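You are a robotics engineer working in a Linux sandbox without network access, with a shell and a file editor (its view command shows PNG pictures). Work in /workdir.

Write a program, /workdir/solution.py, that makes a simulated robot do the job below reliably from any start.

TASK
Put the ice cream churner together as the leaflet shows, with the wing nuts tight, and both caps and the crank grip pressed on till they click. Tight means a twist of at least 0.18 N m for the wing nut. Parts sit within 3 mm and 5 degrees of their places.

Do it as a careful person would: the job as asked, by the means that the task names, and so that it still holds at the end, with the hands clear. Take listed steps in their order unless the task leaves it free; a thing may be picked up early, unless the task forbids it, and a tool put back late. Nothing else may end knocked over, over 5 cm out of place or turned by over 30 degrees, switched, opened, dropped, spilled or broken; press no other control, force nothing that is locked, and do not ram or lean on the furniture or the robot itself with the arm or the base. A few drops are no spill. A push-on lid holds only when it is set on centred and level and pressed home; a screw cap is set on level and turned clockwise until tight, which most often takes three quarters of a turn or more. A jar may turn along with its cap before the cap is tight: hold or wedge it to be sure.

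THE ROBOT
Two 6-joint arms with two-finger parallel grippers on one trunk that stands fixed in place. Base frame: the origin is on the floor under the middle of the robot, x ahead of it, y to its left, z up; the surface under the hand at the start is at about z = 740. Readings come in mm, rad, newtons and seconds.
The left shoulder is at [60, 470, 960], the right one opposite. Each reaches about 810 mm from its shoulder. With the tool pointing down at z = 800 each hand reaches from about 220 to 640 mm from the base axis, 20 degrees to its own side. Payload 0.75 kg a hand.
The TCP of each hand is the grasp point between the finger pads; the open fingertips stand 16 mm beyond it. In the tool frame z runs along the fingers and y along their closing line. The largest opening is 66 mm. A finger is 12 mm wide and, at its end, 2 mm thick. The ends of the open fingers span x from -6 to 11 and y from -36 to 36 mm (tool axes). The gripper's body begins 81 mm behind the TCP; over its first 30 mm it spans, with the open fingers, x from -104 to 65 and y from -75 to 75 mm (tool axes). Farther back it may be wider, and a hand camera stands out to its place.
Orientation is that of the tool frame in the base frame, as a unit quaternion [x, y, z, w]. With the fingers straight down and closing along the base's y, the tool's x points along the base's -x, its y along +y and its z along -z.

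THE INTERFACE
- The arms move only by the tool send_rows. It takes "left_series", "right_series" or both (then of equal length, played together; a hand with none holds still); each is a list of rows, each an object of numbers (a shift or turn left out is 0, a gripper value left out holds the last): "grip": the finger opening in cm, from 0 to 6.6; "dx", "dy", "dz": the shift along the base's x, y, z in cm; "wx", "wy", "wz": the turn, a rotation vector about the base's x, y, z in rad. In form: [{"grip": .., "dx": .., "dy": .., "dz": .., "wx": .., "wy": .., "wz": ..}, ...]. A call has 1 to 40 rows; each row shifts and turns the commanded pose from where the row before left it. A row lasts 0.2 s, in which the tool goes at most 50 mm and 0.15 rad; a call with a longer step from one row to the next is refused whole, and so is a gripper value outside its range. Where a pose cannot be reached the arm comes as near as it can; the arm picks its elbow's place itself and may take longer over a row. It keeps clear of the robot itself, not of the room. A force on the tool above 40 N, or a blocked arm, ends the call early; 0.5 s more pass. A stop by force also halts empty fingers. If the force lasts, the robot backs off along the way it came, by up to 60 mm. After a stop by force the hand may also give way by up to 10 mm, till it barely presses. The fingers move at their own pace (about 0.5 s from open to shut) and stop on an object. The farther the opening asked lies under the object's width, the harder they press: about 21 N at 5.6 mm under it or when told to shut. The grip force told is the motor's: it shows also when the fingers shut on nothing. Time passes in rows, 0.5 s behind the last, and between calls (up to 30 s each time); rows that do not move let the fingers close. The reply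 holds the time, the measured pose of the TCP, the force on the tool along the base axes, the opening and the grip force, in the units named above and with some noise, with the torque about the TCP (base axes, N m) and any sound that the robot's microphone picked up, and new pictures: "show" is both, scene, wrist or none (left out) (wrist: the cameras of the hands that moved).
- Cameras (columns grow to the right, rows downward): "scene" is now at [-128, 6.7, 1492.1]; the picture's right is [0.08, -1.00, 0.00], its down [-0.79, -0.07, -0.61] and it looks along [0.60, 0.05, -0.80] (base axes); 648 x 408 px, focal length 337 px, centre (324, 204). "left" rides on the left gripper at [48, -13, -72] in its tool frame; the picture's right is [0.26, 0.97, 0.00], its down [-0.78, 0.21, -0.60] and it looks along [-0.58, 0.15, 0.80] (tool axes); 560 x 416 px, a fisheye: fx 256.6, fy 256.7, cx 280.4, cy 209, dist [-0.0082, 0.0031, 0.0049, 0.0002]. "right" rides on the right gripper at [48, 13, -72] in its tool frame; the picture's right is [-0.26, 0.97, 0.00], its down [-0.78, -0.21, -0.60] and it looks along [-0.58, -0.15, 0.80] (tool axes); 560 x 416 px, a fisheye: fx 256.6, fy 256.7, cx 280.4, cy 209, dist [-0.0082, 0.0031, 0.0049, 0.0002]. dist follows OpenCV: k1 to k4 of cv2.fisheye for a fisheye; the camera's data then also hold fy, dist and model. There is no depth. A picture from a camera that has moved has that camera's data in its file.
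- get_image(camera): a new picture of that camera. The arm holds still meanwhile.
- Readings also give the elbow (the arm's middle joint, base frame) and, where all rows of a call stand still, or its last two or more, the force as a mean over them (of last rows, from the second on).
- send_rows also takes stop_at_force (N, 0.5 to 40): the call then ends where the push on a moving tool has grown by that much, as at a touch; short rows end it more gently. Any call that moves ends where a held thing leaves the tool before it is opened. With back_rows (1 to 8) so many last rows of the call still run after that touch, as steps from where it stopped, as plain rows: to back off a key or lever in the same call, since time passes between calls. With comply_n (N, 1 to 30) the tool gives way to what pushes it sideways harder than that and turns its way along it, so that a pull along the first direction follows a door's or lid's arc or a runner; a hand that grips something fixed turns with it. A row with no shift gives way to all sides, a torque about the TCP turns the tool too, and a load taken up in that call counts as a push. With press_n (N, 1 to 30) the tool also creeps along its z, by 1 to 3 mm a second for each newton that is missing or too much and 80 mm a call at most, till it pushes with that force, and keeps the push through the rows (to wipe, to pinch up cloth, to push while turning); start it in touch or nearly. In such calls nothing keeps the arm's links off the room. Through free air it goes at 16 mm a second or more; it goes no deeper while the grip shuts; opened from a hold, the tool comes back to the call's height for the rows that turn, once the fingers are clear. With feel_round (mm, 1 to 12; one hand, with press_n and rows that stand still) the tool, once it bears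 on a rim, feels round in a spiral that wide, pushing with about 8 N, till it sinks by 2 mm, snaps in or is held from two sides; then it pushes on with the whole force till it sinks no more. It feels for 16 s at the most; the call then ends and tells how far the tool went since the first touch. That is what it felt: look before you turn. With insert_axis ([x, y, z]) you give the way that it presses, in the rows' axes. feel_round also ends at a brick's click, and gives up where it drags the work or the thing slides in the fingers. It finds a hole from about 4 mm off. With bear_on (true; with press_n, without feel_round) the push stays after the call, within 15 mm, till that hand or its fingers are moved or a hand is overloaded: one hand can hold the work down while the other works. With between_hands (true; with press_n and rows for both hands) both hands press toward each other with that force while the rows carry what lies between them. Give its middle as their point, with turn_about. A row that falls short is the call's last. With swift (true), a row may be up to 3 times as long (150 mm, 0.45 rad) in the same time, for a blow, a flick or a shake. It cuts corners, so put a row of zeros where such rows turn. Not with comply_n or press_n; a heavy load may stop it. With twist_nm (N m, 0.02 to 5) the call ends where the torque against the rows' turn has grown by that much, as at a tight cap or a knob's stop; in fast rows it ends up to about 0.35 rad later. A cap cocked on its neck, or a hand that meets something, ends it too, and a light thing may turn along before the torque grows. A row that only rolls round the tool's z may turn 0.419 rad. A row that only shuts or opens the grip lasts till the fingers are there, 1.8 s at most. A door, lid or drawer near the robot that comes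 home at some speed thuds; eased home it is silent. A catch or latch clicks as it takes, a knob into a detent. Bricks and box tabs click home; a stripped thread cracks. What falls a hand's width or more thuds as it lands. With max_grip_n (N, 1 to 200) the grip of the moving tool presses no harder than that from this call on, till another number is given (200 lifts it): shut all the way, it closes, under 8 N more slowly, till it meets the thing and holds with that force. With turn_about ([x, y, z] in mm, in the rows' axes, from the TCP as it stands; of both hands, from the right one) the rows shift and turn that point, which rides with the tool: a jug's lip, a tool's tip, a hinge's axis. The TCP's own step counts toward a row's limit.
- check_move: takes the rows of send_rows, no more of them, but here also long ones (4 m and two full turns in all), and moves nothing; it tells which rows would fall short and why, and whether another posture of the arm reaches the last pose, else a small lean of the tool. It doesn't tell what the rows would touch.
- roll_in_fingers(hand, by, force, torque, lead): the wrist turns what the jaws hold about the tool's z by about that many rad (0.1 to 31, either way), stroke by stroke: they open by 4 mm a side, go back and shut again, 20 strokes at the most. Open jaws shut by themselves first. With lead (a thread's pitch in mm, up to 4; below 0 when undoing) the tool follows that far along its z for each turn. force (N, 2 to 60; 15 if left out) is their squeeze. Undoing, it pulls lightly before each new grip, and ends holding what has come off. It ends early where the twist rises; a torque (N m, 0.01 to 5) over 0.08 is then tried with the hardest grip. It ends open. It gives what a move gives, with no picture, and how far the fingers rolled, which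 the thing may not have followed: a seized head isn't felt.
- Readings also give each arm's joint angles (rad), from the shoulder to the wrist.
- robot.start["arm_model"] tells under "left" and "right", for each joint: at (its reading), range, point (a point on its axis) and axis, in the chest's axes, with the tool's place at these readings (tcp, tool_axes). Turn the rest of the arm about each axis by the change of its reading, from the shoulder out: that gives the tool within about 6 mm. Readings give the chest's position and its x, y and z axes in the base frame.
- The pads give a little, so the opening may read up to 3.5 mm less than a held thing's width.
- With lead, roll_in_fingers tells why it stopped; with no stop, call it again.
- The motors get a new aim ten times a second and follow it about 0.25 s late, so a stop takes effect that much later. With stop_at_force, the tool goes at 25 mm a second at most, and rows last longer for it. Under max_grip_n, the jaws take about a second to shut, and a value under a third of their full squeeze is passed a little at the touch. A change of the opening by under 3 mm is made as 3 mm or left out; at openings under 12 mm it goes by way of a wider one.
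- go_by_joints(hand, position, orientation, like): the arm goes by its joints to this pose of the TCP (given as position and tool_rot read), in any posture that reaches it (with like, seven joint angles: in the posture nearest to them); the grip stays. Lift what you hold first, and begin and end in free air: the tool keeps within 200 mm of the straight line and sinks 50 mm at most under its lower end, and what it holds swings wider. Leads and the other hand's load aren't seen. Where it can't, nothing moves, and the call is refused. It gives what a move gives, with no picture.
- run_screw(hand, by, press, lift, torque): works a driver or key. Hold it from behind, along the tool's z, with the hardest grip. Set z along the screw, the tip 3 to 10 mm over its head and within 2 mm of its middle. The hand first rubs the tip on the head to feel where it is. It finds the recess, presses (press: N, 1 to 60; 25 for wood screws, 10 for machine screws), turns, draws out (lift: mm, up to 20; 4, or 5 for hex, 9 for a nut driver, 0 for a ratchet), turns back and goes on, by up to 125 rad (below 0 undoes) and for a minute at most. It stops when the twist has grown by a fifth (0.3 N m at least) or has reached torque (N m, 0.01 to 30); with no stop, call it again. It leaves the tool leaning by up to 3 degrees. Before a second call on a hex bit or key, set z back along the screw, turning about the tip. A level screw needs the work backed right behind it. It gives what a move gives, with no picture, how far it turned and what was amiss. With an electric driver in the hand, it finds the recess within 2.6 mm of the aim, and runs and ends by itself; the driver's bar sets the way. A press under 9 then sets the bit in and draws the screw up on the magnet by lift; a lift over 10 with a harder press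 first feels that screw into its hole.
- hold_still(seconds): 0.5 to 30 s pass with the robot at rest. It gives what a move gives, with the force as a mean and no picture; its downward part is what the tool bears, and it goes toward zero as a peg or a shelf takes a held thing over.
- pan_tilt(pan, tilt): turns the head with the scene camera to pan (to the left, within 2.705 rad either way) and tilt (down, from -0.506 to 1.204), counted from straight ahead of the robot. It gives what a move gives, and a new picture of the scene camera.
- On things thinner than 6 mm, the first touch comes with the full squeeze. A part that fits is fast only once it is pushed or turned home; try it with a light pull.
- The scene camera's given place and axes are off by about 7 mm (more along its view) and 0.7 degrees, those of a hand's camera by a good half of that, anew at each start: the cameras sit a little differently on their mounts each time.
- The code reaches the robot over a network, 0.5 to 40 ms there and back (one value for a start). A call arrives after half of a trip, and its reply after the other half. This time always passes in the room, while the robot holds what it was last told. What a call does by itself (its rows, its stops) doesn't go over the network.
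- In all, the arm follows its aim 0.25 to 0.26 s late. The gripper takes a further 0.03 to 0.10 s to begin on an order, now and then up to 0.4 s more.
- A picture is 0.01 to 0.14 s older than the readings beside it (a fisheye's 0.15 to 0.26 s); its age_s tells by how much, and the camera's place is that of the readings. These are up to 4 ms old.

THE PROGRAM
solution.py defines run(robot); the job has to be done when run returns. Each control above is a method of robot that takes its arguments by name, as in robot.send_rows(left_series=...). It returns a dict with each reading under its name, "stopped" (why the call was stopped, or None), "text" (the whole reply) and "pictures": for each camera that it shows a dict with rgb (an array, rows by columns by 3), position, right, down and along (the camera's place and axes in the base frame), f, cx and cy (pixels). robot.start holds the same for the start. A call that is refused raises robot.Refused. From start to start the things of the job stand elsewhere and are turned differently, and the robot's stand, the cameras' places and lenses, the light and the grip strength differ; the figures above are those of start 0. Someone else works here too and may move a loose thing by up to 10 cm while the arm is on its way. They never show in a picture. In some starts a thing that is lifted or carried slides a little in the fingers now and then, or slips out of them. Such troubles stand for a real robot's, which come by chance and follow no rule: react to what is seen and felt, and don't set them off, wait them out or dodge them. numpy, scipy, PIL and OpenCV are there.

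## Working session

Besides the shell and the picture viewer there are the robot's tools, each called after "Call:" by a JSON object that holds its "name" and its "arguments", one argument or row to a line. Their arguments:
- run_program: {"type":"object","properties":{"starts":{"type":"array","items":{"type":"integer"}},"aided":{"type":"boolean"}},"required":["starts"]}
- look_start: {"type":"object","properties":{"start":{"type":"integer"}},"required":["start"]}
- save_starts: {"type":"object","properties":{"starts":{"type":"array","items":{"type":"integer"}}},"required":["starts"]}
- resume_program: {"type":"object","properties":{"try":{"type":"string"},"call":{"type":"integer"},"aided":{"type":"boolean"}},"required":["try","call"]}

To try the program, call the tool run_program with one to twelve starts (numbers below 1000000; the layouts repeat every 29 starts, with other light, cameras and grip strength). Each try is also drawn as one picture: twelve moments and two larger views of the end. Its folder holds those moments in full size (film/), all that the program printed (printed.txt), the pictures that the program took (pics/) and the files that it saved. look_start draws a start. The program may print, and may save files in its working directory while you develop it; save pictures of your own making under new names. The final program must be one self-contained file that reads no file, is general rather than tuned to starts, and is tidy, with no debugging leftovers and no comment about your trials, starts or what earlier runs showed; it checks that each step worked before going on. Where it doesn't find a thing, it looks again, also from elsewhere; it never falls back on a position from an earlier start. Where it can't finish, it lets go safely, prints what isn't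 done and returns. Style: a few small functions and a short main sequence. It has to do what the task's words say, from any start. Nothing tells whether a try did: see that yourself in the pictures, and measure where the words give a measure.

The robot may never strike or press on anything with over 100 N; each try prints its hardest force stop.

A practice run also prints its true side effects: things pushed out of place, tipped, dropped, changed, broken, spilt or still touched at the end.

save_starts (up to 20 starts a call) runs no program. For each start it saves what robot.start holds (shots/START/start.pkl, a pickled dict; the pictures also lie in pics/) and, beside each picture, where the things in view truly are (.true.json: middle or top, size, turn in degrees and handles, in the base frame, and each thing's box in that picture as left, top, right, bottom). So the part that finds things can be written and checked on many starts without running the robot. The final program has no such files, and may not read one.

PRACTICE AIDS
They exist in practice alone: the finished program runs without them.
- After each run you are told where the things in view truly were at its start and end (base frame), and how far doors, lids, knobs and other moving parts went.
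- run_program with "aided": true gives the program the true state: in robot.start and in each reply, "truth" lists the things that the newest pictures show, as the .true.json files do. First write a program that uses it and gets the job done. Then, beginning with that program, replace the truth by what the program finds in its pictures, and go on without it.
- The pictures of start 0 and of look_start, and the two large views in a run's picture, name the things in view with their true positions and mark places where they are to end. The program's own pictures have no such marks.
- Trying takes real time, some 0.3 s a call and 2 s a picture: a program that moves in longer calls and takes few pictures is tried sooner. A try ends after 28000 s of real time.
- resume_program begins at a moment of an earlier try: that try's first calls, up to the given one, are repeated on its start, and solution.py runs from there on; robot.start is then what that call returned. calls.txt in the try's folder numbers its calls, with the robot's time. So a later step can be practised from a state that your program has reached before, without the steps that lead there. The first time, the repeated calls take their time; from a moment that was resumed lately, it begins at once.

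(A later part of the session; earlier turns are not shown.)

```bash
cd /workdir; cat src/plan.py src/bench.py
```

```text
from things import *
from arm import *


# ---------------------------------------------------------------- room to move

def skin(x0, x1, y0, y1, z0, z1):
    axes = [np.linspace(a, b, int((b - a) / 17) + 2) for a, b in ((x0, x1), (y0, y1), (z0, z1))]
    points = np.stack(np.meshgrid(*axes), -1).reshape(-1, 3)
    return points[((points == (x0, y0, z0)) | (points == (x1, y1, z1))).any(1)]


BODY = np.r_[skin(-28, 28, -76, 76, -125, -78), skin(-108, -45, -28, 28, -150, -85),
             skin(30, 66, -30, 30, -110, -70), skin(-40, 40, -40, 40, -280, -150)]
DECK = (180, 850)  # how far ahead and how high up the hands keep off the robot's own deck
FINGER = np.r_[Shape(Hull(WEDGE), spacing=5).points, WEDGE, KNUCKLE]


def finger_points(opening):
    finger = FINGER + Y * np.reshape(opening, (-1, 1, 1)) / 2
    return np.concatenate([finger, finger * (1, -1, 1)], 1)


def carried(poses, points):
    return np.float32(points) @ np.float32(poses[..., :3, :3]).swapaxes(-1, -2) + np.float32(poses[..., None, :3, 3])


def raised(poses, height):
    return frame(Z * height) @ poses


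class Relief:
    """How high things stand all over the table."""

    CELL = 1.5

    def __init__(self, table, things):
        leaflet = cv2.dilate(np.minimum(np.cumsum(table.leaflet, 0) * CELL * 1.8, 265), np.ones((3, 3)))
        fixed = np.where(GROUND[..., 0] < DECK[0], DECK[1], TABLE + leaflet)
        self.heights = cv2.resize(np.float32(fixed), None, fx=CELL / self.CELL, fy=CELL / self.CELL)
        for thing in things:
            points = apply(thing.pose, np.r_[thing.shape.points, thing.shape.filling])
            np.maximum.at(self.heights.ravel(), self.cells(points), np.float32(points[:, 2]))
        self.widened = {}

    def cells(self, points):
        rows, columns = (np.clip((points[..., i] - GROUND[0, 0, i]) / self.CELL + 0.5, 0, size - 1).astype(np.int32)
                         for i, size in enumerate(self.heights.shape))
        return rows * self.heights.shape[1] + columns

    def room(self, points, margin):
        """How far the lowest of the points is above everything within the margin around it."""
        if margin not in self.widened:
            disc = cv2.getStructuringElement(cv2.MORPH_ELLIPSE, (round(margin / self.CELL) * 2 + 1,) * 2)
            self.widened[margin] = cv2.dilate(self.heights, disc)
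        return (points[..., 2] - self.widened[margin].take(self.cells(points))).min(-1)

    def crowding(self, tools, openings, roomy=5):
        """The cost of having the hand at these poses: infinite where it would touch something."""
        body, fingers = carried(tools, BODY), carried(tools, finger_points(openings))
        fits = (self.room(body, 10) > 3) & (self.room(fingers, 1.5) > -0.5)
        return np.where(fits, 0.4 * (self.room(body, 20) < 10) + 0.6 * (self.room(fingers, roomy) < -0.5), np.inf)


def strain(arm, tools, rise):
    """The cost of the postures for these tool poses: infinite if the arm cannot also rise from there."""
    spare = np.minimum(leeway(arm.angles(tools)), leeway(arm.angles(raised(tools, rise))))
    tilt = np.arccos(np.clip(-tools[..., 2, 2], -1, 1))
    return np.where((spare > 0.04) & (tilt < 1.25), tilt ** 2 + 0.08 / np.maximum(spare, 0.04), np.inf)


# ---------------------------------------------------------------- grasps

AROUND = np.radians(np.arange(0, 360, 10))
RISES = {"tub": 90, "pack": 120, "can": 135, "dasher": 140, "lid": 90}


Pinch = namedtuple("Pinch", "frame width cost askew", defaults=(0.0, (0, 0, 0)))


def pinches(kind):
    """Where a thing may be pinched (y is the closing line), and how far askew the fingers may come at it."""
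    def across(point, bearing):
        return frame(point, Z * (bearing - np.pi / 2))

    def around(height, width):
        return [Pinch(across(Z * height, bearing), width) for bearing in AROUND[:18]]

    def wall(radius, height, width):
        return [Pinch(across((*polar(radius, bearing), height), bearing), width) for bearing in AROUND]

    def end_to_end(height, length):
        return [Pinch(frame((0, 2 * up, height), X * up * np.pi / 2), length, 3, (lean, 0, askew))
                for up in (1, -1) for lean in (0, -0.12, 0.12) for askew in (0, -0.25, 0.25)]

    slants = np.arange(-2, 3) * 0.3
    return {
        "tub": wall(74, 70, 9) + [Pinch(across((x, 0, 77), np.pi / 2), 22, 1) for x in (92, -92)],
        "can": wall(41.5, 103, 2), "dasher": around(130, 10), "lid": around(19, 25.4),
        "pack": [Pinch(across((*polar(56.5, along), 86 - 8 * abs(lean)), along), 21, 4 * abs(along), (lean, 0, askew))
                 for along in (0, -0.25, 0.25) for lean in slants for askew in slants],
        "bridge": [Pinch(across(point, bearing), width, cost, (0, 0, askew)) for askew in (0, -0.25, 0.25)
                   for point, bearing, width, cost in (((0, -27, 7), 0, 30, 0), ((25, 0, 7), np.pi / 2, 34, 1),
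                                                       ((-25, 0, 7), np.pi / 2, 34, 1))],
        "large gear": around(15, 21), "small gear": around(15, 19), "grip": around(26, 19) + end_to_end(22.5, 45),
        "black cap": around(9.5, 17.6), "white cap": around(9.5, 15),
        "nut": [Pinch(across(Z * 15, 0), 34), Pinch(across(Z * 7.5, np.pi / 2), 14), *end_to_end(5.6, 11.2)]}[kind]


class Grasps:
    """All the ways to hold a kind of thing: the tool's pose in its frame, before and after the fingers square it."""

    def __init__(self, kind):
        self.kind = kind
        tilts = np.radians(np.arange(-180, 180, 5 if kind in ("nut", "bridge") else 10))
        turns = [turned(Y, tilt) @ flip @ frame(-PINCH) for flip in quarters(2) for tilt in tilts]
        rows = [(p.frame @ frame(turn=p.askew) @ turn, p.frame @ turn, p.width, p.cost, norm(p.askew))
                for p in pinches(kind) for turn in turns]
        self.poses, self.squared, self.widths, costs, askew = map(np.array, zip(*rows))
        self.costs, self.openings = costs + 7 * askew, np.minimum(self.widths + 12 + 30 * askew, OPEN)
        self.askew, by_the_hub = askew, (self.squared[:, 2, 2] < -0.999) & (self.widths < 15)
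        if kind == "nut":  # the wings' tips lie so low that only nearly upright fingers are sure to catch them
            self.costs += 6 * (1.69 - np.arccos(-self.squared[:, 2, 2].clip(-1, 1))) ** 2 * (self.widths > 30)
        self.final = np.where(by_the_hub | (kind != "nut"), 0, np.inf)

    def own_costs(self, table, pose, holds):
        """What each grasp costs with only the thing itself and the table top in the way."""
        pose = frame((400, 0, pose[2, 3]), pose[:3, :3])
        tools, costs = pose @ holds, np.full(len(holds), np.inf)
        down = (tools[:, 2, 2] < -0.3) & (abs((pose @ self.squared)[:, 2, 1]) < 0.4)
        costs[down] = Relief(table, [Thing(self.kind, pose)]).crowding(tools[down], self.openings[down], 3)
        return costs + self.costs

    def efforts(self, arms, poses, holds, own, relief=None):
        """The cost of each grasp by each arm, for the thing at each of the poses."""
        tools = poses[:, None] @ holds[np.isfinite(own)]
        costs = np.full((len(poses), len(arms), len(own)), np.inf)
        costs[..., np.isfinite(own)] = np.stack([strain(a, tools, RISES.get(self.kind, 70)) for a in arms], 1)
        costs += own
        for chunk in np.array_split(np.argwhere(np.isfinite(costs)), 1 + costs.size // 6000) if relief else ():
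            pose, _, grasp = chunk.T
            costs[tuple(chunk.T)] += relief.crowding(poses[pose] @ holds[grasp], self.openings[grasp])
        return costs


grasps_for = cache(Grasps)


# ---------------------------------------------------------------- routes

REGRASP = 4.0
Route = namedtuple("Route", "cost arm grasp places costs")


def free_spots(table, thing, others, stance, count=350):
    """Poses on the table, in the given stance, where there is room for the thing, with their costs."""
    free = np.uint8(table.vacant).copy()
    for other in others:
        outline = cv2.convexHull(np.float32(apply(other.pose, other.shape.points)[:, 1::-1] - GROUND[0, 0, ::-1]))
        cv2.fillConvexPoly(free, np.int32(outline / CELL), 0)
    space = cv2.distanceTransform(free, cv2.DIST_L2, 5) * CELL
    tries = np.random.default_rng(0).uniform((250, -1, 0), (660, 1, 2 * np.pi), (3000, 3))
    tries[:, 1] *= 200 + 380 * tries[:, 1] ** 4
    middle = frame(apply(stance, thing.shape.middle) * (-1, -1, 0)) @ stance
    spots = np.array([upright(*spot, 0) @ middle for spot in tries])
    room = on_plan(space, carried(spots, thing.shape.filling[:80])).min(1)
    spots, room = spots[room > 22][:count], room[room > 22][:count]
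    return spots, np.maximum(55 - room, 0) / 20


def pick_costs(arms, table, thing, relief):
    """What it costs each arm to pick a thing up by each grasp."""
    thing.square_up()
    grasps = grasps_for(thing.kind)
    own = grasps.own_costs(table, thing.pose, grasps.poses)
    return grasps.efforts(arms, thing.pose[None], grasps.poses, own, relief)[0]


def route(arms, table, thing, others, goals, reserved=()):
    """The best way to take a thing toward one of its goals, setting it down on the way if need be."""
    grasps, relief = grasps_for(thing.kind), Relief(table, others)
    picks, standing = pick_costs(arms, table, thing, relief), grasps.own_costs(table, upright(0, 0), grasps.squared)
    puts = grasps.efforts(arms, goals, grasps.squared, standing + grasps.final, relief).min(0, initial=np.inf)
    relief, places, costs = Relief(table, [*others, *reserved]), [goals], [np.zeros(len(goals))]
    totals, stances = picks + puts, [upright(0, 0)]
    if lean_of(thing.pose) > 0.7:
        stances += [upright(0, 0, z=TABLE + 7.4 * np.sin(abs(lean))) @ turned(X, lean)
                    for lean in (-0.33, 0.33, -0.48, 0.48) if thing.kind == "nut"]
        stances += [thing.pose if lean_of(thing.pose) < 2.4 else upright(0, 0, z=TABLE + thing.radius) @ LYING]
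    puts = np.minimum(puts, 6 * REGRASP)
    for stance in stances:
        spots, fees = free_spots(table, thing, [*others, *reserved], stance)
        fees += REGRASP + 3 * min(lean_of(stance), 1)
        onward = 6 * REGRASP
        if totals.min() > picks.min() + fees.min(initial=np.inf):
            own = grasps.own_costs(table, stance, grasps.squared)
            own[(picks.min(0) > picks.min() + 5) & (grasps.costs > 1.5)] = np.inf
            there = grasps.efforts(arms, spots, grasps.squared, own, relief)
            for _ in range(2):
                onward = (there + puts).min((1, 2))
                detours = (there + (fees + onward)[:, None, None]).min(0)
                puts = np.minimum(puts, detours)
            totals = np.minimum(totals, picks + detours)
        places.append(spots)
        costs.append(fees + onward)
    arm, grasp = np.unravel_index(totals.argmin(), totals.shape)
    costs[0] += grasps.final[grasp]
    return Route(totals.min(), arms[arm], grasp, np.concatenate(places), np.concatenate(costs))


def best_place(arm, thing, hold, opening, relief, way):
    """The index of the place on a route that suits the way the thing is now held, or None."""
    tools = way.places @ hold
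    costs = way.costs + strain(arm, tools, RISES.get(thing.kind, 70))
    costs[np.isfinite(costs)] += relief.crowding(tools[np.isfinite(costs)], opening)
    return costs.argmin() if np.isfinite(costs.min()) else None


def distance_to(starts, ends, points):
    """How near each stretch on the table comes to the points."""
    along, offsets = (ends - starts)[:, None], points[:, :2] - starts[:, None]
    shares = np.clip((offsets * along).sum(2) / np.maximum((along * along).sum(2), 1), 0, 1)
    return np.linalg.norm(offsets - shares[..., None] * along, axis=2).min(1)


def churner_at(site):
    """The room that the churner takes up there, whichever way round its bridge goes."""
    return [Thing("tub", site)] + [Thing("bridge", raised(site, POST_TOP) @ turn) for turn in quarters(2)]


def work_site(arms, table, tub, others, inertia=3):
    """Where the tub should stand for both arms to work on it, and the things that are in its way there."""
    here = np.r_[tub.pose[:2, 3], yaw_of(tub.pose)]
    sites = lattice((280, -150, here[2] - 1.5), (480, 200, here[2] - 1), 10).reshape(-1, 3)
    sites = np.r_[[here], np.concatenate([sites + Z * turn for turn in np.arange(0, 3.1, 0.15)])]
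    shoulders = np.array([shoulder(side)[:2] for side in SIDES])[:, None]
    studs = np.array([np.linalg.norm(sites[:, :2] + polar(post, sites[:, 2]) - shoulders, axis=2)
                      for post in (POST, -POST)])
    middle = np.linalg.norm(sites[:, :2] - shoulders, axis=2)
    costs = (np.maximum(studs.min(1).max(0) - 510, 0) / 15) ** 2 + (np.maximum(middle - 520, 0) ** 2).sum(0) / 45 ** 2
    nut_side = int(sum(t.middle[1] for t in others if t.kind == "nut") < 0)
    costs += np.clip(studs[:, nut_side].max(0) - 515, 0, 25) / 2
    costs += 100 * (on_plan(cv2.distanceTransform(table.open, cv2.DIST_L2, 5), sites[None])[0] * CELL < 85)
    costs[1:] += inertia + np.linalg.norm(sites[1:] - here, axis=1) / 150 + abs(sites[1:, 2] - here[2])
    starts = np.broadcast_to(here[:2], (len(sites), 2))
    blocks = np.array([distance_to(starts, sites[:, :2], apply(t.pose, t.shape.filling[:40])) < 112 for t in others])
    blocks[:, 0] = False

    def effort(thing, around):
        return pick_costs(arms, table, thing, Relief(table, around)).min()

    fees = [100 if t.kind in ("rest", "bridge") else 2.5 + 8 * (effort(t, [tub]) > 3) for t in others]
    checked = set()
    while (best := (costs + fees @ blocks).argmin()) not in checked:
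        checked.add(best)
        site, alike = upright(*sites[best]), np.linalg.norm((sites - sites[best]) * (1, 1, 60), axis=1) < 16
        for i, thing in enumerate(others):
            if thing.kind != "rest" and norm(thing.middle[:2] - site[:2, 3]) < 200 and not blocks[i, best]:
                blocks[i, alike] |= effort(thing, churner_at(site)) > max(effort(thing, []) + 1.5, 3)
    return upright(*sites[best]), [t for t, block in zip(others, blocks[:, best]) if block]


# ---------------------------------------------------------------- a pack that has fallen over

STUB, STAGES = np.array([56.4, 0, 97.9]), np.linspace(0, 1, 8)
CORNERS = np.array([(6.8, 0, 14.7), (-1.3, 0, 14.5)])  # where the fingertips' two corners pinch


def raisings(pack):
    """The ways to raise a lying pack by the stub on its top: its poses and the tool's, stage by stage, and fees."""
    along, up = pack.pose[:3, 2], np.pi * (pack.pose[2, 0] > 0)
    hinge, poses = np.cross(along, Z), []
    for ahead, aside, stage in product((-70, 0, 70), (0, -45, 45), STAGES):
        pose = turned(hinge, stage * np.pi / 2) @ pack.pose
        shift = apply(pack.pose, STUB) + (ahead * along + aside * hinge) * stage - apply(pose, STUB)
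        poses.append(frame((*shift[:2], TABLE - apply(pose, pack.shape.points)[:, 2].min())) @ pose)
    styles = np.array(list(product((0, -0.35, 0.35), (0, 0.3, 0.7), (0, 1))))
< truncated lines 278-395 >
...3], yaw_of(self.all("tub")[0].pose) + turn)
        if not self.track_churner(best_views(views, tub, 4), hint):
            raise Lost("the tub is not to be seen")
        loose = self.others(*self.churner)
        doubted = [thing for thing in loose if settle(views, thing, self.things, 2, 0.05) < thing.least + 0.1]
        trace("stock", [(t.kind, float(round(t.score, 2))) for t in loose])
        kept, views, self.clues = [t for t in self.things if t not in doubted], views + self.clues, []
        self.things = find_all([scene] + views, self.table, KINDS, list(kept), fallen=True)
        for thing in self.things[len(kept):]:
            orient(best_views(views, thing, 6), thing, solids(self.things, thing))
            trace("  found", thing.kind, thing.score, thing.middle, lean_of(thing.pose))
        for thing in doubted:
            if len(self.all(thing.kind)) < KINDS[thing.kind].count and thing.score > thing.least - 0.08:
                self.things.append(thing)

    def bulk(self, arm):
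        """Points all over the hand and what it holds, in the tool's frame."""
        load = apply(inv(arm.hold), arm.held.shape.points[::9]) if arm.held else np.zeros((0, 3))
        return np.r_[BODY, finger_points(arm.opening)[0], load]

    def above(self, arm, tool, least=25):
        """The pose straight above a tool pose in which the hand is clear of everything near it."""
        return raised(tool, max(least, 14 - self.relief(arm.held).room(carried(tool, self.bulk(arm)), 20)))

    def travel(self, arm, goal):
        """Goes to a posture, as high as it takes to pass over everything, with the other arm out of the way."""
        for other in self.arms:
            if other is not arm and abs(other.q - other.home()).max() > 0.2 and abs(goal - arm.home()).max() > 0.2:
                self.travel(other, other.home())
        relief, bulk, goal = self.relief(arm.held), self.bulk(arm), np.clip(goal, LOWEST, HIGHEST)

        def room(lift):
            path = np.linspace(arm.q, goal, 30) + LIFT * lift
            return relief.room(carried(np.array([arm.pose(q) for q in path]), bulk), 20).min()

        lift = next((lift for lift in np.arange(0, 0.6, 0.04) if room(lift) > 8 + 60 * min(lift, 0.2)), 0.6)
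        stops = [np.clip(q + LIFT * lift, LOWEST, HIGHEST) for q in (arm.q, goal)]
        arm.glide(*stops * bool(lift), goal)

    def hover(self, arm, tool, least=25):
        self.travel(arm, arm.angles(self.above(arm, tool, least)))

    def rise(self, arm):
        arm.slide(self.above(arm, arm.tool))

    def look(self, arm, *holds):
        """Takes a picture, measures in it how the held thing sits in the fingers, and blanks that thing out."""
        view = arm.look()
        if arm.held:
            self.measure_hold(arm, view, [arm.hold, *holds])
            for solid in arm.held.shape.solids:
                view.cover(apply(arm.held.pose, solid.ends[:, 0]), 3)
        return view

    def measure_hold(self, arm, view, holds):
        thing, fits = arm.held, []
        near = [t for t in self.others(thing) if norm(t.middle - view.tool[:3, 3]) < 170]
        for doubt, handicap in ((thing.play, 0), (3, 0.04)):
            for pose in (view.tool @ inv(hold) for hold in holds):
                own, tool = (np.kron(np.eye(2), axes[:3, :3]) for axes in (pose, view.tool))
                spread = own * doubt @ own.T @ tool * (2, 1, 2, 0.06, 0.1, 0.06)
                fit = Fit(view, thing.shape, pose, about(apply(view.tool, PINCH) - pose[:3, 3]) @ spread, solids(near))
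                fits.append((fit.score - handicap, fit))
            best = max(fits, key=lambda pair: pair[0])[1]
            if best.score > 0.55:
                break
        trace("  hold", self.robot.n, best.score, gap(view.tool @ inv(holds[0]), best.pose) * DEG, arm.opening)
        if best.score < thing.least:
            raise Lost(f"the {thing.kind} is not seen in the fingers")
        thing.pose = best.pose
        if thing.kind == "nut" and arm.opening > 25:  # held by its tips, it may be set down as if its wings lay level
            thing.pose = best.pose @ turned(Z, wrap(yaw_of(inv(best.pose) @ view.tool @ turned(Z, np.pi / 2)), np.pi))
        before = thing.pose
        orient([view], thing)
        thing.origin, arm.hold = thing.origin @ inv(before) @ thing.pose, inv(thing.pose) @ view.tool
        if before[:3, 2] @ thing.pose[:3, 2] < 0:
            raise Trouble(f"the {thing.kind} is held the wrong way up")

    def refit(self, views, thing, shift=3.0, swing=0.08):
        """Corrects the pose of a thing by close views, and tells whether they show it."""
        spread = np.c_[thing.freedom(shift, swing), camera_spread(views[0], thing.pose, 0.6, 0.002)]
        around = solids([t for t in self.things if all(t is not arm.held for arm in self.arms)], thing)
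        turns = quarters(8)[:4] if thing.kind == "nut" and lean_of(thing.pose) < 0.7 and swing > 0.15 else [STANDING]
        fit = max((Fit(views, thing.shape, thing.pose @ turn, spread, around) for turn in turns),
                  key=lambda fit: fit.score)
        trace("  see", self.robot.n, thing.kind, fit.score, gap(thing.pose, fit.pose) * DEG)
        if fit.score > thing.least:
            thing.pose, thing.score = fit.pose, fit.score
        return fit.score > thing.least

    def track_churner(self, views, *hints):
        """Corrects the pose of the tub and of all the parts seated in it, and tells whether the views show it."""
        parts, tub = self.churner, self.churner[0]
        group = Shape(*[Placed(solid, inv(tub.pose) @ t.pose) for t in parts for solid in t.shape.solids], spacing=3)
        fits = []
        for pose, doubt in [(tub.pose, 1), (tub.pose, 3)] + [(hint, 2) for hint in hints]:
            if not any(fit.score > 0.48 for fit in fits):
                spread = np.c_[tub.freedom(4, 0.06) * doubt, camera_spread(views[0], pose, 0.3, 0.001)]
                fits.append(Fit(views, group, pose, spread))
        best = max(fits, key=lambda fit: fit.score)
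        trace("  churner", best.score, gap(tub.pose, best.pose) * DEG, len(fits))
        if best.score < 0.28:
            return False
        self.shift_churner(best.pose)
        return True

    def shift_churner(self, pose):
        shift = upright(*pose[:2, 3], yaw_of(pose)) @ inv(self.churner[0].pose)
        for part in self.churner:
            part.pose = shift @ part.pose

    def miss(self, thing, view, how):
        """Gives a thing up as lost, and keeps the view that failed to show it as a clue."""
        self.things, self.clues = self.others(thing) if thing.movable else self.things, [view]
        raise Lost(f"the {thing.kind} {how}")

    def seize(self, arm, thing, grasp):
        """Looks at a thing from close by and shuts the fingers on it."""
        grasps = grasps_for(thing.kind)
        arm.grip(OPEN)
        self.hover(arm, thing.pose @ grasps.poses[grasp], 35)
        view, expected = arm.look(), thing.pose
        if not (self.track_churner([view]) if thing.kind == "tub"
                else self.refit([view], thing) or self.refit([view], thing, 8, 0.25)):
            self.miss(thing, view, "is not where it was")
        orient([view], thing, solids(self.things, thing))
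        thing.square_up()
        if norm(gap(expected, thing.pose) * np.repeat([1, 40], 3)) > 8:
            raise Trouble(f"the {thing.kind} lies otherwise than thought")
        tool, width = thing.pose @ grasps.poses[grasp], grasps.widths[grasp]
        if thing.kind == "nut" and lean_of(thing.pose) > 0.7:
            tool = raised(tool, TABLE - 0.5 - apply(tool, finger_points(width)[0])[:, 2].min())
        opening = min(grasps.openings[grasp] + 8, OPEN)
        if self.relief().room(carried(tool, finger_points(opening)[0]), 3) < -0.5:
            opening = grasps.openings[grasp]
        arm.grip(opening)
        arm.alight(raised(tool, 24), 2, 2)
        arm.slide(raised(tool, 10))
        arm.alight(tool, 1.2)
        miss = gap(tool, arm.tool)  # DEV
        arm.grip(0)
        trace("  shut", arm.opening, grasps.widths[grasp], miss[:3], arm.reply[arm.side + "_grip_force"])
        if not max(width - 4.5, 0.5) < arm.opening < width + 4 + 20 * grasps.askew[grasp]:
            arm.grip(opening)
            raise Trouble(f"the fingers missed the {thing.kind}")
        arm.held, arm.hold = thing, inv(thing.pose) @ arm.tool
        thing.origin, thing.play = thing.pose, 1 if grasps.askew[grasp] else STEADY.get(thing.kind, 1)

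    def pick(self, arm, thing, grasp):
        self.seize(arm, thing, grasp)
        self.rise(arm)
        self.look(arm, grasps_for(thing.kind).squared[grasp])

    def release(self, arm):
        if arm.held and arm.held.kind == "tub":
            self.shift_churner(arm.tool @ inv(arm.hold))
        elif arm.held:
            arm.held.pose = arm.tool @ inv(arm.hold)
        arm.held = None
        arm.grip(arm.opening + 11)
        self.rise(arm)
        arm.grip(OPEN)

    def lay(self, arm, pose):
        thing, tool = arm.held, pose @ arm.hold
        arm.slide(raised(tool, 12))
        arm.alight(raised(tool, 1.5), 2)
        arm.slide(raised(tool, -2))
        self.release(arm)
        if lean_of(pose) < 0.7 and thing.kind != "bridge":
            thing.pose = upright(*thing.pose[:2, 3], yaw_of(thing.pose))

    def set_down(self, arm, pose):
        """Stands the held thing on the table."""
        thing = arm.held
        self.hover(arm, pose @ arm.hold)
        self.look(arm)
        self.lay(arm, pose)
        self.spot(arm, thing, "did not stay as it was set down")

    def spot(self, arm, thing, how):
        """Corrects the pose of a thing that may be well off, by a picture from where the hand is."""
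        if not self.refit([view := arm.look()], thing, 4, 0.15) and not self.refit([view], thing, 12, 0.4):
            self.miss(thing, view, how)
        return view

    def approach(self, arm, thing, tool):
        """Goes above a tool pose, and makes sure from there that the thing still lies about where it was."""
        arm.grip(OPEN)
        self.hover(arm, tool, 35)
        expected = thing.pose
        orient([self.spot(arm, thing, "is not where it was")], thing, solids(self.things, thing))
        if norm(gap(expected, thing.pose)[:3]) > 8:
            raise Trouble(f"the {thing.kind} lies otherwise than thought")

    def drag_pack(self, arm, pack, way):
        """Drags a lying pack over the table by two fingertips pressed on it."""
        self.approach(arm, pack, draggings(pack)[1][way][0])
        poses, paths = draggings(pack)
        arm.grip(56)
        arm.slide(raised(paths[way][0], 12))
        arm.slide(raised(paths[way][0], -14), pace=6)
        arm.trail(raised(paths[way], -14))
        trace("  dragged", self.robot.n, gap(paths[way][-1], arm.tool) * DEG, arm.reply[arm.side + "_wrist_force"])
        pack.pose = poses[way[0], -2]
        self.release(arm)
        self.spot(arm, pack, "did not follow the fingertips")

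    def raise_pack(self, arm, pack, way):
        """Stands a lying pack up by the stub on its top."""
        self.approach(arm, pack, raisings(pack)[1][way][0])
        poses, paths, _ = raisings(pack)
        along = pack.pose[:3, 2]
        pinch = raised(paths[way][0], -next(self.depths))
        arm.grip(22)
        arm.slide(frame(8 * along + 20 * Z) @ pinch)
        arm.slide(frame(8 * along) @ pinch, pace=6)
        arm.alight(frame(4 * along) @ pinch, 0.7, 4, along)
        arm.alight(frame(-3 * along) @ pinch, 0.7, 1, along)
        miss = gap(pinch, arm.tool)  # DEV
        arm.grip(0)
        trace("  stub", self.robot.n, arm.opening, miss[:3] @ pack.pose[:3, :3], arm.reply[arm.side + "_grip_force"])
        if not 6 < arm.opening < 13:
            raise Trouble("the fingers missed the pack's stub")
        arm.trail([*paths[way][:-1], raised(paths[way][-1], 4)])
        trace("  raised", self.robot.n, arm.opening, gap(paths[way][-1], arm.tool) * DEG)
        for force in (18, 13):  # in an eased grip it swings down till it hangs plumb
            arm.grip(0, force)
        arm.slide(raised(paths[way][-1], -2))
        pack.pose = upright(*poses[way[0], -1, :2, 3], yaw_of(poses[way[0], -1]))
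        self.release(arm)
        self.spot(arm, pack, "did not stand up")

    def stand_up(self, pack):
        """Makes one move toward standing a lying pack up, and tells if there is one."""
        scene = self.arms, self.table, pack, self.relief(pack)
        move, (cost, arm, way) = self.raise_pack, best_raising(*scene)
        trace("raising", cost, way, arm.side)
        if cost > 2 and (dragging := best_dragging(*scene))[0] < cost - 0.3:
            move, (cost, arm, way) = self.drag_pack, dragging
            trace("dragging", cost, way, arm.side)
        if cost < np.inf:
            move(arm, pack, way)
        return cost < np.inf

    def clear_hands(self):
        """Puts back what the hands still hold, and lifts them clear."""
        for arm in self.arms:
            if arm.opening < 0.5:
                arm.held = None
            if arm.held and arm.held.movable:
                with suppress(Trouble):
                    self.rise(arm)
                    self.hover(arm, arm.held.origin @ arm.hold)
                    self.lay(arm, arm.held.origin)
            if arm.held or arm.opening < OPEN - 2:
                with suppress(Trouble):
                    self.release(arm)

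    def withdraw(self):
        self.clear_hands()
        for arm in self.arms:
            with suppress(Trouble):
                self.travel(arm, arm.home())

    def drag(self, tub, site):
        """Slides the tub toward a site by its wall or a lug, as far as one hold reaches; tells if there is a way."""
        grasps, relief = grasps_for("tub"), Relief(self.table, self.others(*self.churner))
        stages = np.array([nudged(tub.pose, gap(tub.pose, site) * share) for share in np.linspace(0, 1, 11)])
        own = grasps.own_costs(self.table, tub.pose, grasps.poses)
        own += Relief(self.table, self.churner[1:]).crowding(tub.pose @ grasps.poses, grasps.openings)
        costs = np.maximum.accumulate(grasps.efforts(self.arms, stages, grasps.poses, own, relief))
        rolls = np.stack([arm.angles(stages[:, None] @ grasps.poses)[..., 5] for arm in self.arms], 1)
        costs[abs(rolls - rolls[0]) > 3] = np.inf
        costs = costs - 1.0 * np.arange(11)[:, None, None]
        last, arm, grasp = np.unravel_index(costs.argmin(), costs.shape)
        trace("drag", last, arm, costs.min() + last)
        if not last:
            return False
        arm, self.drags = self.arms[arm], self.drags + 1
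        self.seize(arm, tub, grasp)
        arm.trail(tub.pose @ inv(stages[0]) @ stages[:last + 1] @ arm.hold)
        trace("  dragged", gap(stages[last] @ arm.hold, arm.tool))
        self.release(arm)
        if not self.track_churner([arm.look()]):
            raise Lost("the tub did not follow the hand")
        return True
```

```bash
cd /workdir; sed -n 275,332p src/plan.py; sed -n 1,65p src/bench.py
```

```text
        shift = apply(pack.pose, STUB) + (ahead * along + aside * hinge) * stage - apply(pose, STUB)
        poses.append(frame((*shift[:2], TABLE - apply(pose, pack.shape.points)[:, 2].min())) @ pose)
    styles = np.array(list(product((0, -0.35, 0.35), (0, 0.3, 0.7), (0, 1))))
    holds = [[frame(STUB, Z * (up + sway)) @ turned(Y, np.pi - 1.1 + pivot * stage) @ turned(Z, np.pi * flip)
              @ frame(-CORNERS[int(flip)]) for stage in STAGES] for sway, pivot, flip in styles]
    poses = np.reshape(poses, (-1, len(STAGES), 4, 4))
    return poses, poses[:, None] @ np.array(holds), styles ** 2 @ (4, 4, 0)


def draggings(pack):
    """The ways to drag a lying pack by two fingertips pressed on it: its poses and the tool's, stage by stage."""
    middle = np.r_[pack.middle[:2], TABLE + 26]
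    tools = np.array([tool_pose(middle - level(polar(25 * (tilt > 0.8), heading), 0), heading, tilt, np.pi * flip)
                      @ frame(-CORNERS[flip]) for heading in AROUND[::3] for tilt in (0, 0.35, 0.7, 1) for flip in (0, 1)])
    shifts = level(np.r_[[(0, 0)], circle(45, 8), circle(100, 8)], 0)
    moves = np.array([[frame(middle + shift * stage, Z * turn * stage) @ frame(-middle) for stage in STAGES]
                      for shift in shifts for turn in (0, 0.5, -0.5, 1, -1)])[1:]
    return moves @ pack.pose, moves[:, None] @ tools[:, None]


def path_costs(arms, table, pack, poses, paths, relief, opening):
    """What it costs each arm to take a pack through each row of poses, with the tool on each of its paths."""
    points = carried(poses, pack.shape.points[::9])
    touching, near = ((relief.room(points[..., None, :], margin) < -5).mean(-1) for margin in (3, 18))
    clear = (np.diff(touching) <= 0).all(1) & (on_plan(table.vacant, points[:, -1]).min(1) > 0.5)
    sweeps = np.linalg.norm(points[:, -1] - points[:, 0], axis=2).mean(1) / 250 + (near > 0).mean(1)
    costs = np.stack([strain(arm, paths, 40).mean(-1) + np.where(clear, sweeps, np.inf)[:, None] for arm in arms], -1)
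    costs[np.stack([abs(np.diff(arm.angles(paths)[..., 5])).max(-1) > 1 for arm in arms], -1)] = np.inf
    ways = np.argwhere(np.isfinite(costs).any(-1))
    for chunk in np.array_split(ways, 1 + len(ways) // 300):
        crowding = relief.crowding(paths[tuple(chunk.T)].reshape(-1, 4, 4), opening)
        costs[tuple(chunk.T)] += crowding.reshape(len(chunk), len(STAGES)).mean(1)[:, None]
    return costs


def cheapest(arms, costs):
    """The least of the costs, the arm for it and the index of the way."""
    *way, arm = np.unravel_index(costs.argmin(), costs.shape)
    return costs.min(), arms[arm], tuple(way)


def best_raising(arms, table, pack, relief):
    poses, paths, fees = raisings(pack)
    return cheapest(arms, path_costs(arms, table, pack, poses, paths, relief, 24) + fees[:, None])


def best_dragging(arms, table, pack, relief):
    """The best drag toward where a lying pack is easily raised; its cost counts the raising in."""
    def onward(pose):
        reach = min((apply(pose, STUB)[:2] - shoulder(arm.side)[:2] for arm in arms), key=norm)
        hope = 7 + abs(norm(reach) - 400) / 40 - unit(reach) @ pose[:2, 2]
        return min(best_raising(arms, table, Thing("pack", pose), relief)[0], hope)

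    poses, paths = draggings(pack)
    costs = path_costs(arms, table, pack, poses, paths, relief, 56)
    for row in np.flatnonzero(np.isfinite(costs).any((1, 2))):
        costs[row] += onward(poses[row, -1])
    return cheapest(arms, costs)
from plan import *
from tune import *


# ---------------------------------------------------------------- handling things

LIFT = np.array([0, -1, 0, 0, 1, 0])
STEADY = {  # along and about which of its own axes a held part, seen end on, moves less than its pictures suggest
    "pack": (1, 1, 1, 1, 0.03, 1), **dict.fromkeys(("black cap", "white cap"), (0.6, 0.6, 0.1, 0.03, 0.03, 1))}
DEG = np.repeat([1, 57.3], 3)  # DEV


def trace(*words):  # DEV
    print(*[np.round(w, 2) if isinstance(w, (float, np.ndarray, np.floating)) else w for w in words], flush=True)  # DEV


class Bench:
    """The two arms, the table and the things on it, as far as they are known."""

    def __init__(self, robot):
        self.robot, self.arms = robot, [Arm(robot, side) for side in SIDES]
        self.things, self.clues, self.rounds, self.drags = [], [], 0, 0
        self.table = self.head = self.site = None
        self.depths = cycle((1.2, 2.2, 0.4))

    def learn(self):
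        """Looks the table over, up to three times, and tells if all the parts are found."""
        views = []
        for self.rounds in range(3):
            with suppress(Trouble):
                scene, more = tour(self.robot, self.arms, Arm.glide, self.rounds)
                views = views[-len(more):] + more
                self.table, self.things = understand(self.arms, scene, views)
                self.head = scene.pose
            if all(len(self.all(kind)) == KINDS[kind].count for kind in KINDS if kind != "rest"):
                return True
        return False

    def all(self, kind):
        return [thing for thing in self.things if thing.kind == kind]

    def others(self, *things):
        return [other for other in self.things if other not in things]

    @property
    def churner(self):
        """The tub, followed by the parts that are seated in it."""
        return self.all("tub") + [thing for thing in self.things if thing.seated]

    def nearest_arm(self, thing):
        return min(self.arms, key=lambda arm: norm(shoulder(arm.side) - thing.middle))

    def relief(self, but=None):
        return Relief(self.table, self.others(but))

    def take_stock(self):
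        """Looks the whole table over again, and finds anew whatever is no longer where it was."""
        self.rounds += 1
        scene, views = tour(self.robot, self.arms, self.travel, self.rounds)
        scene.pose, self.table.bare = self.head, np.maximum(self.table.bare, Table(views).bare)
        tub = find([scene] + views, self.table, "tub", [], [STANDING]) or self.all("tub")[0]
        turn = wrap(yaw_of(tub.pose) - yaw_of(self.all("tub")[0].pose), np.pi)
        hint = upright(*tub.pose[:2, 3], yaw_of(self.all("tub")[0].pose) + turn)
        if not self.track_churner(best_views(views, tub, 4), hint):
            raise Lost("the tub is not to be seen")
```

```bash
cd /workdir; cat src/job.py
```

```text
from bench import *


# ---------------------------------------------------------------- the churner

NUT_SEAT, NUT_REST = POST_TOP + 8, 5.7  # the height of a tight nut, and how much higher a loose one rests on its stud
Seat = namedtuple("Seat", "base at turns entries twist asides", defaults=(0, (0, 0, 0)))
SEATS = {  # on what a part sits and where, in how many turns, the heights at which it enters, its play about z, and
    # how far along its x it has most room at each entry
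    "pack": Seat("tub", (0, 0, TUB_FLOOR), 4, (78, 57, 6), 0.04, (-3, 2, 1)),
    "can": Seat("tub", (0, 0, TUB_FLOOR), 24, (96,)), "dasher": Seat("can", (0, 0, 4.3), 4, (110,)),
    "lid": Seat("can", (0, 0, 109), 24, (66, 36, 6)), "bridge": Seat("tub", (0, 0, POST_TOP), 2, (38, 16, 7)),
    "nut": Seat("tub", (POST, 0, NUT_SEAT), 4, ()), "small gear": Seat("bridge", (0, 0, 8), 4, (30, 17), 0.1),
    "large gear": Seat("bridge", (*AXLE, 9), 1, (29, 7), 0.03), "grip": Seat("large gear", (*CRANK, 8), 24, (20,)),
    "black cap": Seat("bridge", (*AXLE, 30), 24, (8,)), "white cap": Seat("bridge", (0, 0, 29), 24, (9,))}
NOWHERE = np.zeros((0, 4, 4))
BY_THE_HUB = frame((PINCH[0], 0, 20.5), Y * np.pi)
PECKS = np.r_[[(0, 0, 0), (0, 0, 1), (0, 0, -1)], np.c_[circle(2, 5), [0, 2, -2, 1, -1]]]


def levelled(pose):
    return upright(*pose[:2, 3], yaw_of(pose), pose[2, 3])


def base_pose(bench, kind):
    base = levelled(bench.all(SEATS[kind].base)[0].pose)
    return frame(base[:3, 3], bench.all("tub")[0].pose[:3, :3]) if kind == "dasher" else base


def seats(bench, kind):
    """The poses in which a part of that kind may yet be seated."""
    base, seat = base_pose(bench, kind), SEATS[kind]
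    local = [frame(seat.at) @ turn @ turned(Z, np.pi / 4 * (kind == "pack")) for turn in quarters(seat.turns)]
    if kind == "nut":
        local += [turned(Z, np.pi) @ pose for pose in local]
    taken = [thing.middle for thing in bench.all(kind) if thing.seated]
    return np.array([base @ pose for pose in local
                     if all(norm(apply(base @ pose, SHAPES[kind].middle) - middle) > 30 for middle in taken)])


def survey(bench, arm, tool):
    """Looks at the churner from both sides of a tool pose and from above it, and gives the views."""
    tool, views = bench.above(arm, tool), []
    for side in (1, -1, 0):
        q = arm.angles(bench.above(arm, frame(tool[:3, :3] @ (-20 * abs(side), 60 * side, 0) * (1, 1, 0)) @ tool, 0))
        if leeway(q) > 0.03 or not side:
            bench.travel(arm, q)
            views.append(bench.look(arm))
    if not bench.track_churner(views):
        raise Lost("the churner is not where it was")
    return views


def sight(bench, arm, seat):
    """Looks at the seat for the held part, and gives its corrected pose."""
    kind = arm.held.kind
    local = inv(base_pose(bench, kind)) @ seat
    if not bench.refit(survey(bench, arm, seat @ arm.hold), bench.all(SEATS[kind].base)[0], 1.5, 0.02):
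        raise Lost(f"the {SEATS[kind].base} is not where it was")
    return base_pose(bench, kind) @ local


def offset(arm, seat):
    """The step from a seat to where the held thing is."""
    return gap(seat, arm.tool @ inv(arm.hold))


def poise(bench, arm, seat, height):
    """Brings the held thing to rest exactly above its seat, and once more if it has slid in the fingers."""
    if abs(offset(arm, seat)[2] - height) > 16:
        arm.slide(raised(seat, height + 10) @ arm.hold)
    for _ in range(2):
        arm.alight(raised(seat, height) @ arm.hold)
        bench.look(arm)
        trace("  over", height, offset(arm, seat) * DEG)
        if norm(offset(arm, raised(seat, height))[:3] * (1, 1, 0.5)) < 1.6:
            return


def sink(arm, seat, height):
    """Lowers the held thing by stages to a height above its seat, pushing where it sticks; tells if it got there."""
    start = offset(arm, seat)[2]
    for stage in np.linspace(start, height, int(abs(start - height) / 25) + 2)[1:]:
        arm.slide(raised(seat, stage) @ arm.hold, pace=6)
        trace("  sink", stage, offset(arm, seat) * DEG, arm.reply[arm.side + "_wrist_force"])
        if offset(arm, seat)[2] > stage + 3.5 and arm.held.kind != "pack":
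            arm.press(raised(seat, offset(arm, seat)[2] - 1) @ arm.hold, 10)
            trace("  push", offset(arm, seat) * DEG)
        if offset(arm, seat)[2] > stage + 4:
            return False
    return True


def enter(bench, arm, seat, number):
    """Gets the held thing past an entry, pecking round about if it is held up there, and gives the seat as met."""
    fitting = SEATS[arm.held.kind]
    entry, aside = fitting.entries[number], fitting.asides[number]
    for i, (x, y, turn) in enumerate(PECKS):
        met = seat @ turned(Z, turn * fitting.twist)
        tried = frame((x, y, 0)) @ met @ frame(X * aside)
        if number and arm.held.kind == "pack":
            sink(arm, tried, entry + 4)
        elif i or not number:
            poise(bench, arm, tried, entry + 4)
        if sink(arm, tried, max(entry - 9, 1)) or arm.held.tight:
            return met
    raise Trouble(f"the {arm.held.kind} does not go in")


def sink_home(bench, arm, seat):
    """Lowers the held thing onto its seat, and tells if a picture shows it there."""
    sink(arm, seat, -0.5)
    bench.look(arm)
    trace("  home", offset(arm, seat) * DEG)
    return offset(arm, seat)[2] < 3 and norm(offset(arm, seat)[:2]) < 5 and norm(offset(arm, seat)[3:5]) < 0.1


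def click(arm, tool, *pushes):
    """Presses down toward a tool pose, push after push, till the part under the hand clicks."""
    for push in pushes:
        if not arm.pressed.tight:
            arm.press(raised(tool, gap(tool, arm.tool)[2] - 1), *push)
            trace("  press", push, gap(tool, arm.tool) * DEG, arm.pressed.tight)


def press_home(bench, thing):
    """Presses a part that sits on its pin down with the fingertips, a little apart so as to keep it level."""
    top = Z * thing.length
    presses = np.array([tool_pose(top, way, tilt) @ frame(-TIPS) for tilt in (0, 0.08, 0.2) for way in AROUND])
    tools = frame(thing.pose[:3, 3]) @ presses
    costs = np.array([strain(arm, tools, 20) for arm in bench.arms]) + bench.relief(thing).crowding(tools, 6)
    arm, way = np.unravel_index((costs + np.repeat([0, 3, 6], len(AROUND))).argmin(), costs.shape)
    arm, thing.seated = bench.arms[arm], False
    if costs.min() == np.inf or not bench.refit(survey(bench, arm, tools[way]), thing, 1, 0.1):
        raise Lost(f"the {thing.kind} is not on its pin")
    thing.pose, thing.seated, arm.pressed = levelled(thing.pose), True, thing
    tool = frame(thing.pose[:3, 3]) @ presses[way]
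    arm.grip(6)
    arm.slide(raised(tool, 16))
    arm.alight(raised(tool, 4), 0.6)
    arm.slide(tool, pace=6)
    click(arm, tool, (20,), (28,), (24, 9), (35,), (30, 11))
    bench.rise(arm)
    arm.grip(OPEN)
    if not thing.tight:
        raise Trouble(f"the {thing.kind} does not click")


def start_nut(bench, arm, seat):
    """Sets the held nut on its stud and turns it till it has taken the thread."""
    for peck in PECKS[[0, 0, 3]]:
        if lean_of(arm.hold @ inv(BY_THE_HUB)) > 0.1 or arm.hold[2, 3] > BY_THE_HUB[2, 3] + 4:
            raise Trouble("the nut has slid in the fingers")
        poise(bench, arm, nudged(seat, np.r_[peck[:2], 0, 0, 0, 0]), 12)
        arm.slide(raised(seat, 3) @ arm.hold, pace=6)
        hold, axis = arm.hold, inv(arm.hold)[:3, 3]
        arm.roll(4.5, axis, twist_nm=0.3)
        bench.look(arm, *[turned(Z, -lag) @ hold for lag in (0.25, 0.5)])
        trace("  started", offset(arm, seat) * DEG, lean_of(arm.held.pose) * 57.3, arm.stopped)
        if 2 < offset(arm, seat)[2] < NUT_REST + 1.7:
            return seat @ frame(Z * (NUT_REST - 0.6), Z * yaw_of(inv(seat) @ arm.held.pose))
        arm.slide(raised(arm.tool, 3))
        arm.roll(-2.8 - arm.aim[5], axis, twist_nm=0.15)
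        arm.slide(raised(arm.tool, 8))
        bench.look(arm, hold)
    raise Trouble("the nut does not take")


def hub_grasp(arm, nut):
    """The tool pose that takes a nut on its stud by the hub, clear of the bridge, with half a turn left to go."""
    pose = upright(*nut.pose[:2, 3], yaw_of(nut.pose), max(nut.pose[2, 3], TABLE + NUT_SEAT + 1))
    return pose @ turned(Z, np.pi * np.round((1.35 + arm.angles(pose @ BY_THE_HUB)[5]) / np.pi)) @ BY_THE_HUB


def spot_nut(bench, views, nut):
    """Corrects where a nut stands on its stud and how it is turned."""
    height = nut.pose[2, 3]
    if not bench.refit(views, nut, 1.2, 0.3):
        nut.seated = False
        raise Lost("the nut is not on its stud")
    nut.pose = upright(*nut.pose[:2, 3], yaw_of(nut.pose), height)


def stroke(bench, arm, nut):
    """Looks how a nut stands on its stud, gives it up to half a turn, and tells if it is tight."""
    axis, expected = inv(BY_THE_HUB)[:3, 3], nut.middle
    arm.roll(arm.angles(hub_grasp(arm, nut))[5] - arm.aim[5], axis)
    view = arm.look()
    if not bench.track_churner([view]) or norm(nut.middle - expected) > 8:
        raise Trouble("the churner has shifted")
    spot_nut(bench, [view], nut)
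    arm.grip(25)
    arm.alight(hub_grasp(arm, nut), 1.5, 3)
    arm.grip(0)
    trace("  hub", arm.opening, gap(hub_grasp(arm, nut), arm.tool) * DEG)
    if not 9 < arm.opening < 18:
        raise Trouble("the fingers missed the nut")
    start = arm.q[5]
    arm.roll(1.6 - arm.aim[5], axis, twist_nm=0.22)
    trace("  stroke", start, arm.q[5], arm.opening, arm.reply[arm.side + "_moment"][2], nut.pose[2, 3] - TABLE - NUT_SEAT)
    if arm.stopped:
        arm.roll(0.8, axis, 0.04, twist_nm=0.25)
        trace("  proof", arm.q[5], arm.reply[arm.side + "_moment"][2], arm.stopped)
        nut.tight = bool(arm.stopped) and arm.opening > 9
    turn = arm.q[5] - start
    nut.pose = upright(*nut.pose[:2, 3], yaw_of(nut.pose) - turn, max(nut.pose[2, 3] - turn / 6.3, TABLE + NUT_SEAT))
    arm.grip(48)
    arm.slide(raised(arm.tool, 12))
    return nut.tight


def tighten(bench, nut):
    """Screws a started nut down with the nearer hand."""
    arm = bench.nearest_arm(nut)
    views, tub, bridge = survey(bench, arm, hub_grasp(arm, nut)), bench.all("tub")[0], bench.all("bridge")[0]
    nut.pose[:2, 3] = apply(tub.pose, X * POST * np.sign(apply(inv(tub.pose), nut.middle)[0]))[:2]
    bench.refit(views, bridge, 1, 0.01)
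    spot_nut(bench, views, nut)
    arm.grip(48)
    bench.hover(arm, hub_grasp(arm, nut))
    arm.slide(raised(hub_grasp(arm, nut), 12))
    any(stroke(bench, arm, nut) for _ in range(18))
    bench.release(arm)
    bridge.pose = levelled(bridge.pose)
    bench.track_churner([arm.look()])


def insert(bench, arm, seat):
    """Brings the held part home on its seat, lets go of it and checks that it sits there."""
    if arm.held.kind == "nut":
        seat = seat @ turned(Z, arm.angles(seat @ arm.hold)[5] + 2.4)
    thing, seat = arm.held, sight(bench, arm, seat)
    arm.pressed = thing if thing.kind in CLICKING else None
    if thing.kind == "large gear":
        seat = seat @ turned(Z, -wrap(yaw_of(inv(seat) @ bench.all("small gear")[0].pose), np.pi / 6) * 12 / 32)
    for number in range(len(SEATS[thing.kind].entries)):
        seat = enter(bench, arm, seat, number)
    if thing.kind == "nut":
        seat = start_nut(bench, arm, seat)
    elif thing.kind in CLICKING:
        arm.slide(seat @ arm.hold, pace=6)
        click(arm, seat @ arm.hold, (14,), (20,))
    elif not any(sink_home(bench, arm, seat) for _ in range(2)):
        raise Trouble(f"the {thing.kind} does not go home")
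    thing.seated = True
    bench.release(arm)
    thing.pose, view = seat, arm.look()
    bench.track_churner([view])
    if not bench.refit([view], thing, 1.5, 0.2 if thing.kind == "nut" else 0.05) and not thing.tight:
        thing.seated = bench.refit(survey(bench, arm, arm.tool), thing, 1.5, 0.1)
    if not thing.seated:
        raise Lost(f"the {thing.kind} did not stay in its seat")


def carry(bench, things, goals, reserved=()):
    """Takes one of the things to a goal, or to a spot on the way there."""
    thing, way = min(((t, route(bench.arms, bench.table, t, bench.others(t), goals, reserved)) for t in things),
                     key=lambda pair: pair[1].cost)
    trace("carry", bench.robot.n, thing.kind, way.arm.side, way.cost, thing.middle)
    if way.cost == np.inf and thing.kind == "pack" and lean_of(thing.pose) > 0.7 and bench.stand_up(thing):
        return
    if way.cost == np.inf:
        near = [t for t in bench.others(thing) if t.movable and norm(t.middle[:2] - thing.middle[:2]) < 160]
        if not near or not len(goals):
            raise Lost(f"there is no way to take the {thing.kind}")
        return carry(bench, near, NOWHERE, churner_at(upright(*thing.middle[:2])))
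    bench.pick(way.arm, thing, way.grasp)
    place = best_place(way.arm, thing, way.arm.hold, way.arm.opening + 11, bench.relief(thing), way)
    if place is None:
        raise Trouble(f"the {thing.kind} sits askew in the fingers")
    if place < len(goals):
        insert(bench, way.arm, goals[place])
    else:
        bench.set_down(way.arm, way.places[place])


def place_tub(bench):
    """Makes one move toward having the tub where both arms reach it, and tells if it is there."""
    tub = bench.churner[0]
    if bench.site is not None and (norm(gap(bench.site, tub.pose) * np.repeat([1, POST], 3)) < 25
                                   or any(part.kind == "bridge" for part in bench.churner)):
        return True
    site, blockers = work_site(bench.arms, bench.table, tub, bench.others(*bench.churner), 3 + bench.drags ** 2)
    trace("site", site[:2, 3], yaw_of(site), [t.kind for t in blockers])
    if blockers:
        lane = [Thing("tub", nudged(tub.pose, gap(tub.pose, site) * k / 4)) for k in range(1, 4)]
        carry(bench, blockers, NOWHERE, lane + churner_at(site))
    elif norm(gap(tub.pose, site)) < 1 or not bench.drag(tub, site):
        bench.site, bench.drags = tub.pose, 0
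    return False


def search_churner(bench, kind):
    """Looks for a missing part in the seats that are free for it and on the way down to them; tells if it is there."""
    tub, finds = bench.all("tub")[0], []
    arm = bench.nearest_arm(tub)
    heading = np.arctan2(*(tub.middle - shoulder(arm.side))[1::-1])
    views = survey(bench, arm, tool_pose(tub.middle + Z * 80, heading))
    for seat in {tuple(np.round(apply(seat, SHAPES[kind].middle))): seat for seat in seats(bench, kind)}.values():
        for thing in (Thing(kind, raised(seat, height)) for height in (0, 5, *SEATS[kind].entries)):
            if bench.refit(views, thing, 3, 0.2) and thing.score > thing.least + 0.1:
                finds.append((thing, norm(thing.middle - apply(seat, thing.shape.middle))))
    if finds:
        thing, distance = max(finds, key=lambda pair: pair[0].score)
        orient(views, thing, solids(bench.things))
        thing.seated = distance < 3 and lean_of(thing.pose) < 0.1
        bench.things.append(thing)
        trace("  fished", kind, thing.score, distance, lean_of(thing.pose), thing.seated)
    return bool(finds)


def recover(bench, kind):
    """Finds anew whatever is no longer where it was thought to be."""
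    tub = bench.all("tub")[0]
    aloft = [t for t in bench.all(kind) if t.movable and norm(t.middle[:2] - tub.middle[:2]) < 120]
    bench.things = [thing for thing in bench.things if thing not in aloft]
    if not aloft or not search_churner(bench, kind):
        bench.take_stock()


def fit_parts(bench, kind):
    """Makes one move toward having all parts of a kind fitted, and tells if they are."""
    if len(bench.all(kind)) < KINDS[kind].count and not search_churner(bench, kind):
        raise Lost(f"the {kind} is not to be seen")
    left = [thing for thing in bench.all(kind) if not thing.done]
    started = [t for t in left if t.seated or kind == "nut" and t.pose[2, 3] > TABLE + NUT_SEAT - 4]
    if started:
        started[0].seated = True
        (tighten if kind == "nut" else press_home)(bench, started[0])
    elif left:
        carry(bench, left, seats(bench, kind))
    return not left


def persist(bench, kind):
    """Makes move after move till a step of the leaflet is done, and picks up the pieces after each trouble."""
    lost = False
    for _ in range({"pack": 50, "nut": 30}.get(kind, 16)):
        try:
            if lost:
                recover(bench, kind)
            lost = False
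            keep(bench)  # DEV
            if place_tub(bench) and fit_parts(bench, kind):
                return True
        except Trouble as trouble:
            print(f"Trying again: {trouble}.")
            lost = isinstance(trouble, Lost)
            bench.clear_hands()
    return False


def run(robot):
    bench, steps = Bench(robot), list(SEATS)
    if bench.learn() or bench.all("tub"):
        watch(bench)  # DEV
        while steps and persist(bench, steps[0]):
            steps.pop(0)
        bench.withdraw()
    print(f"Not done: {', '.join(steps)}." if steps else "The churner is put together.")
```

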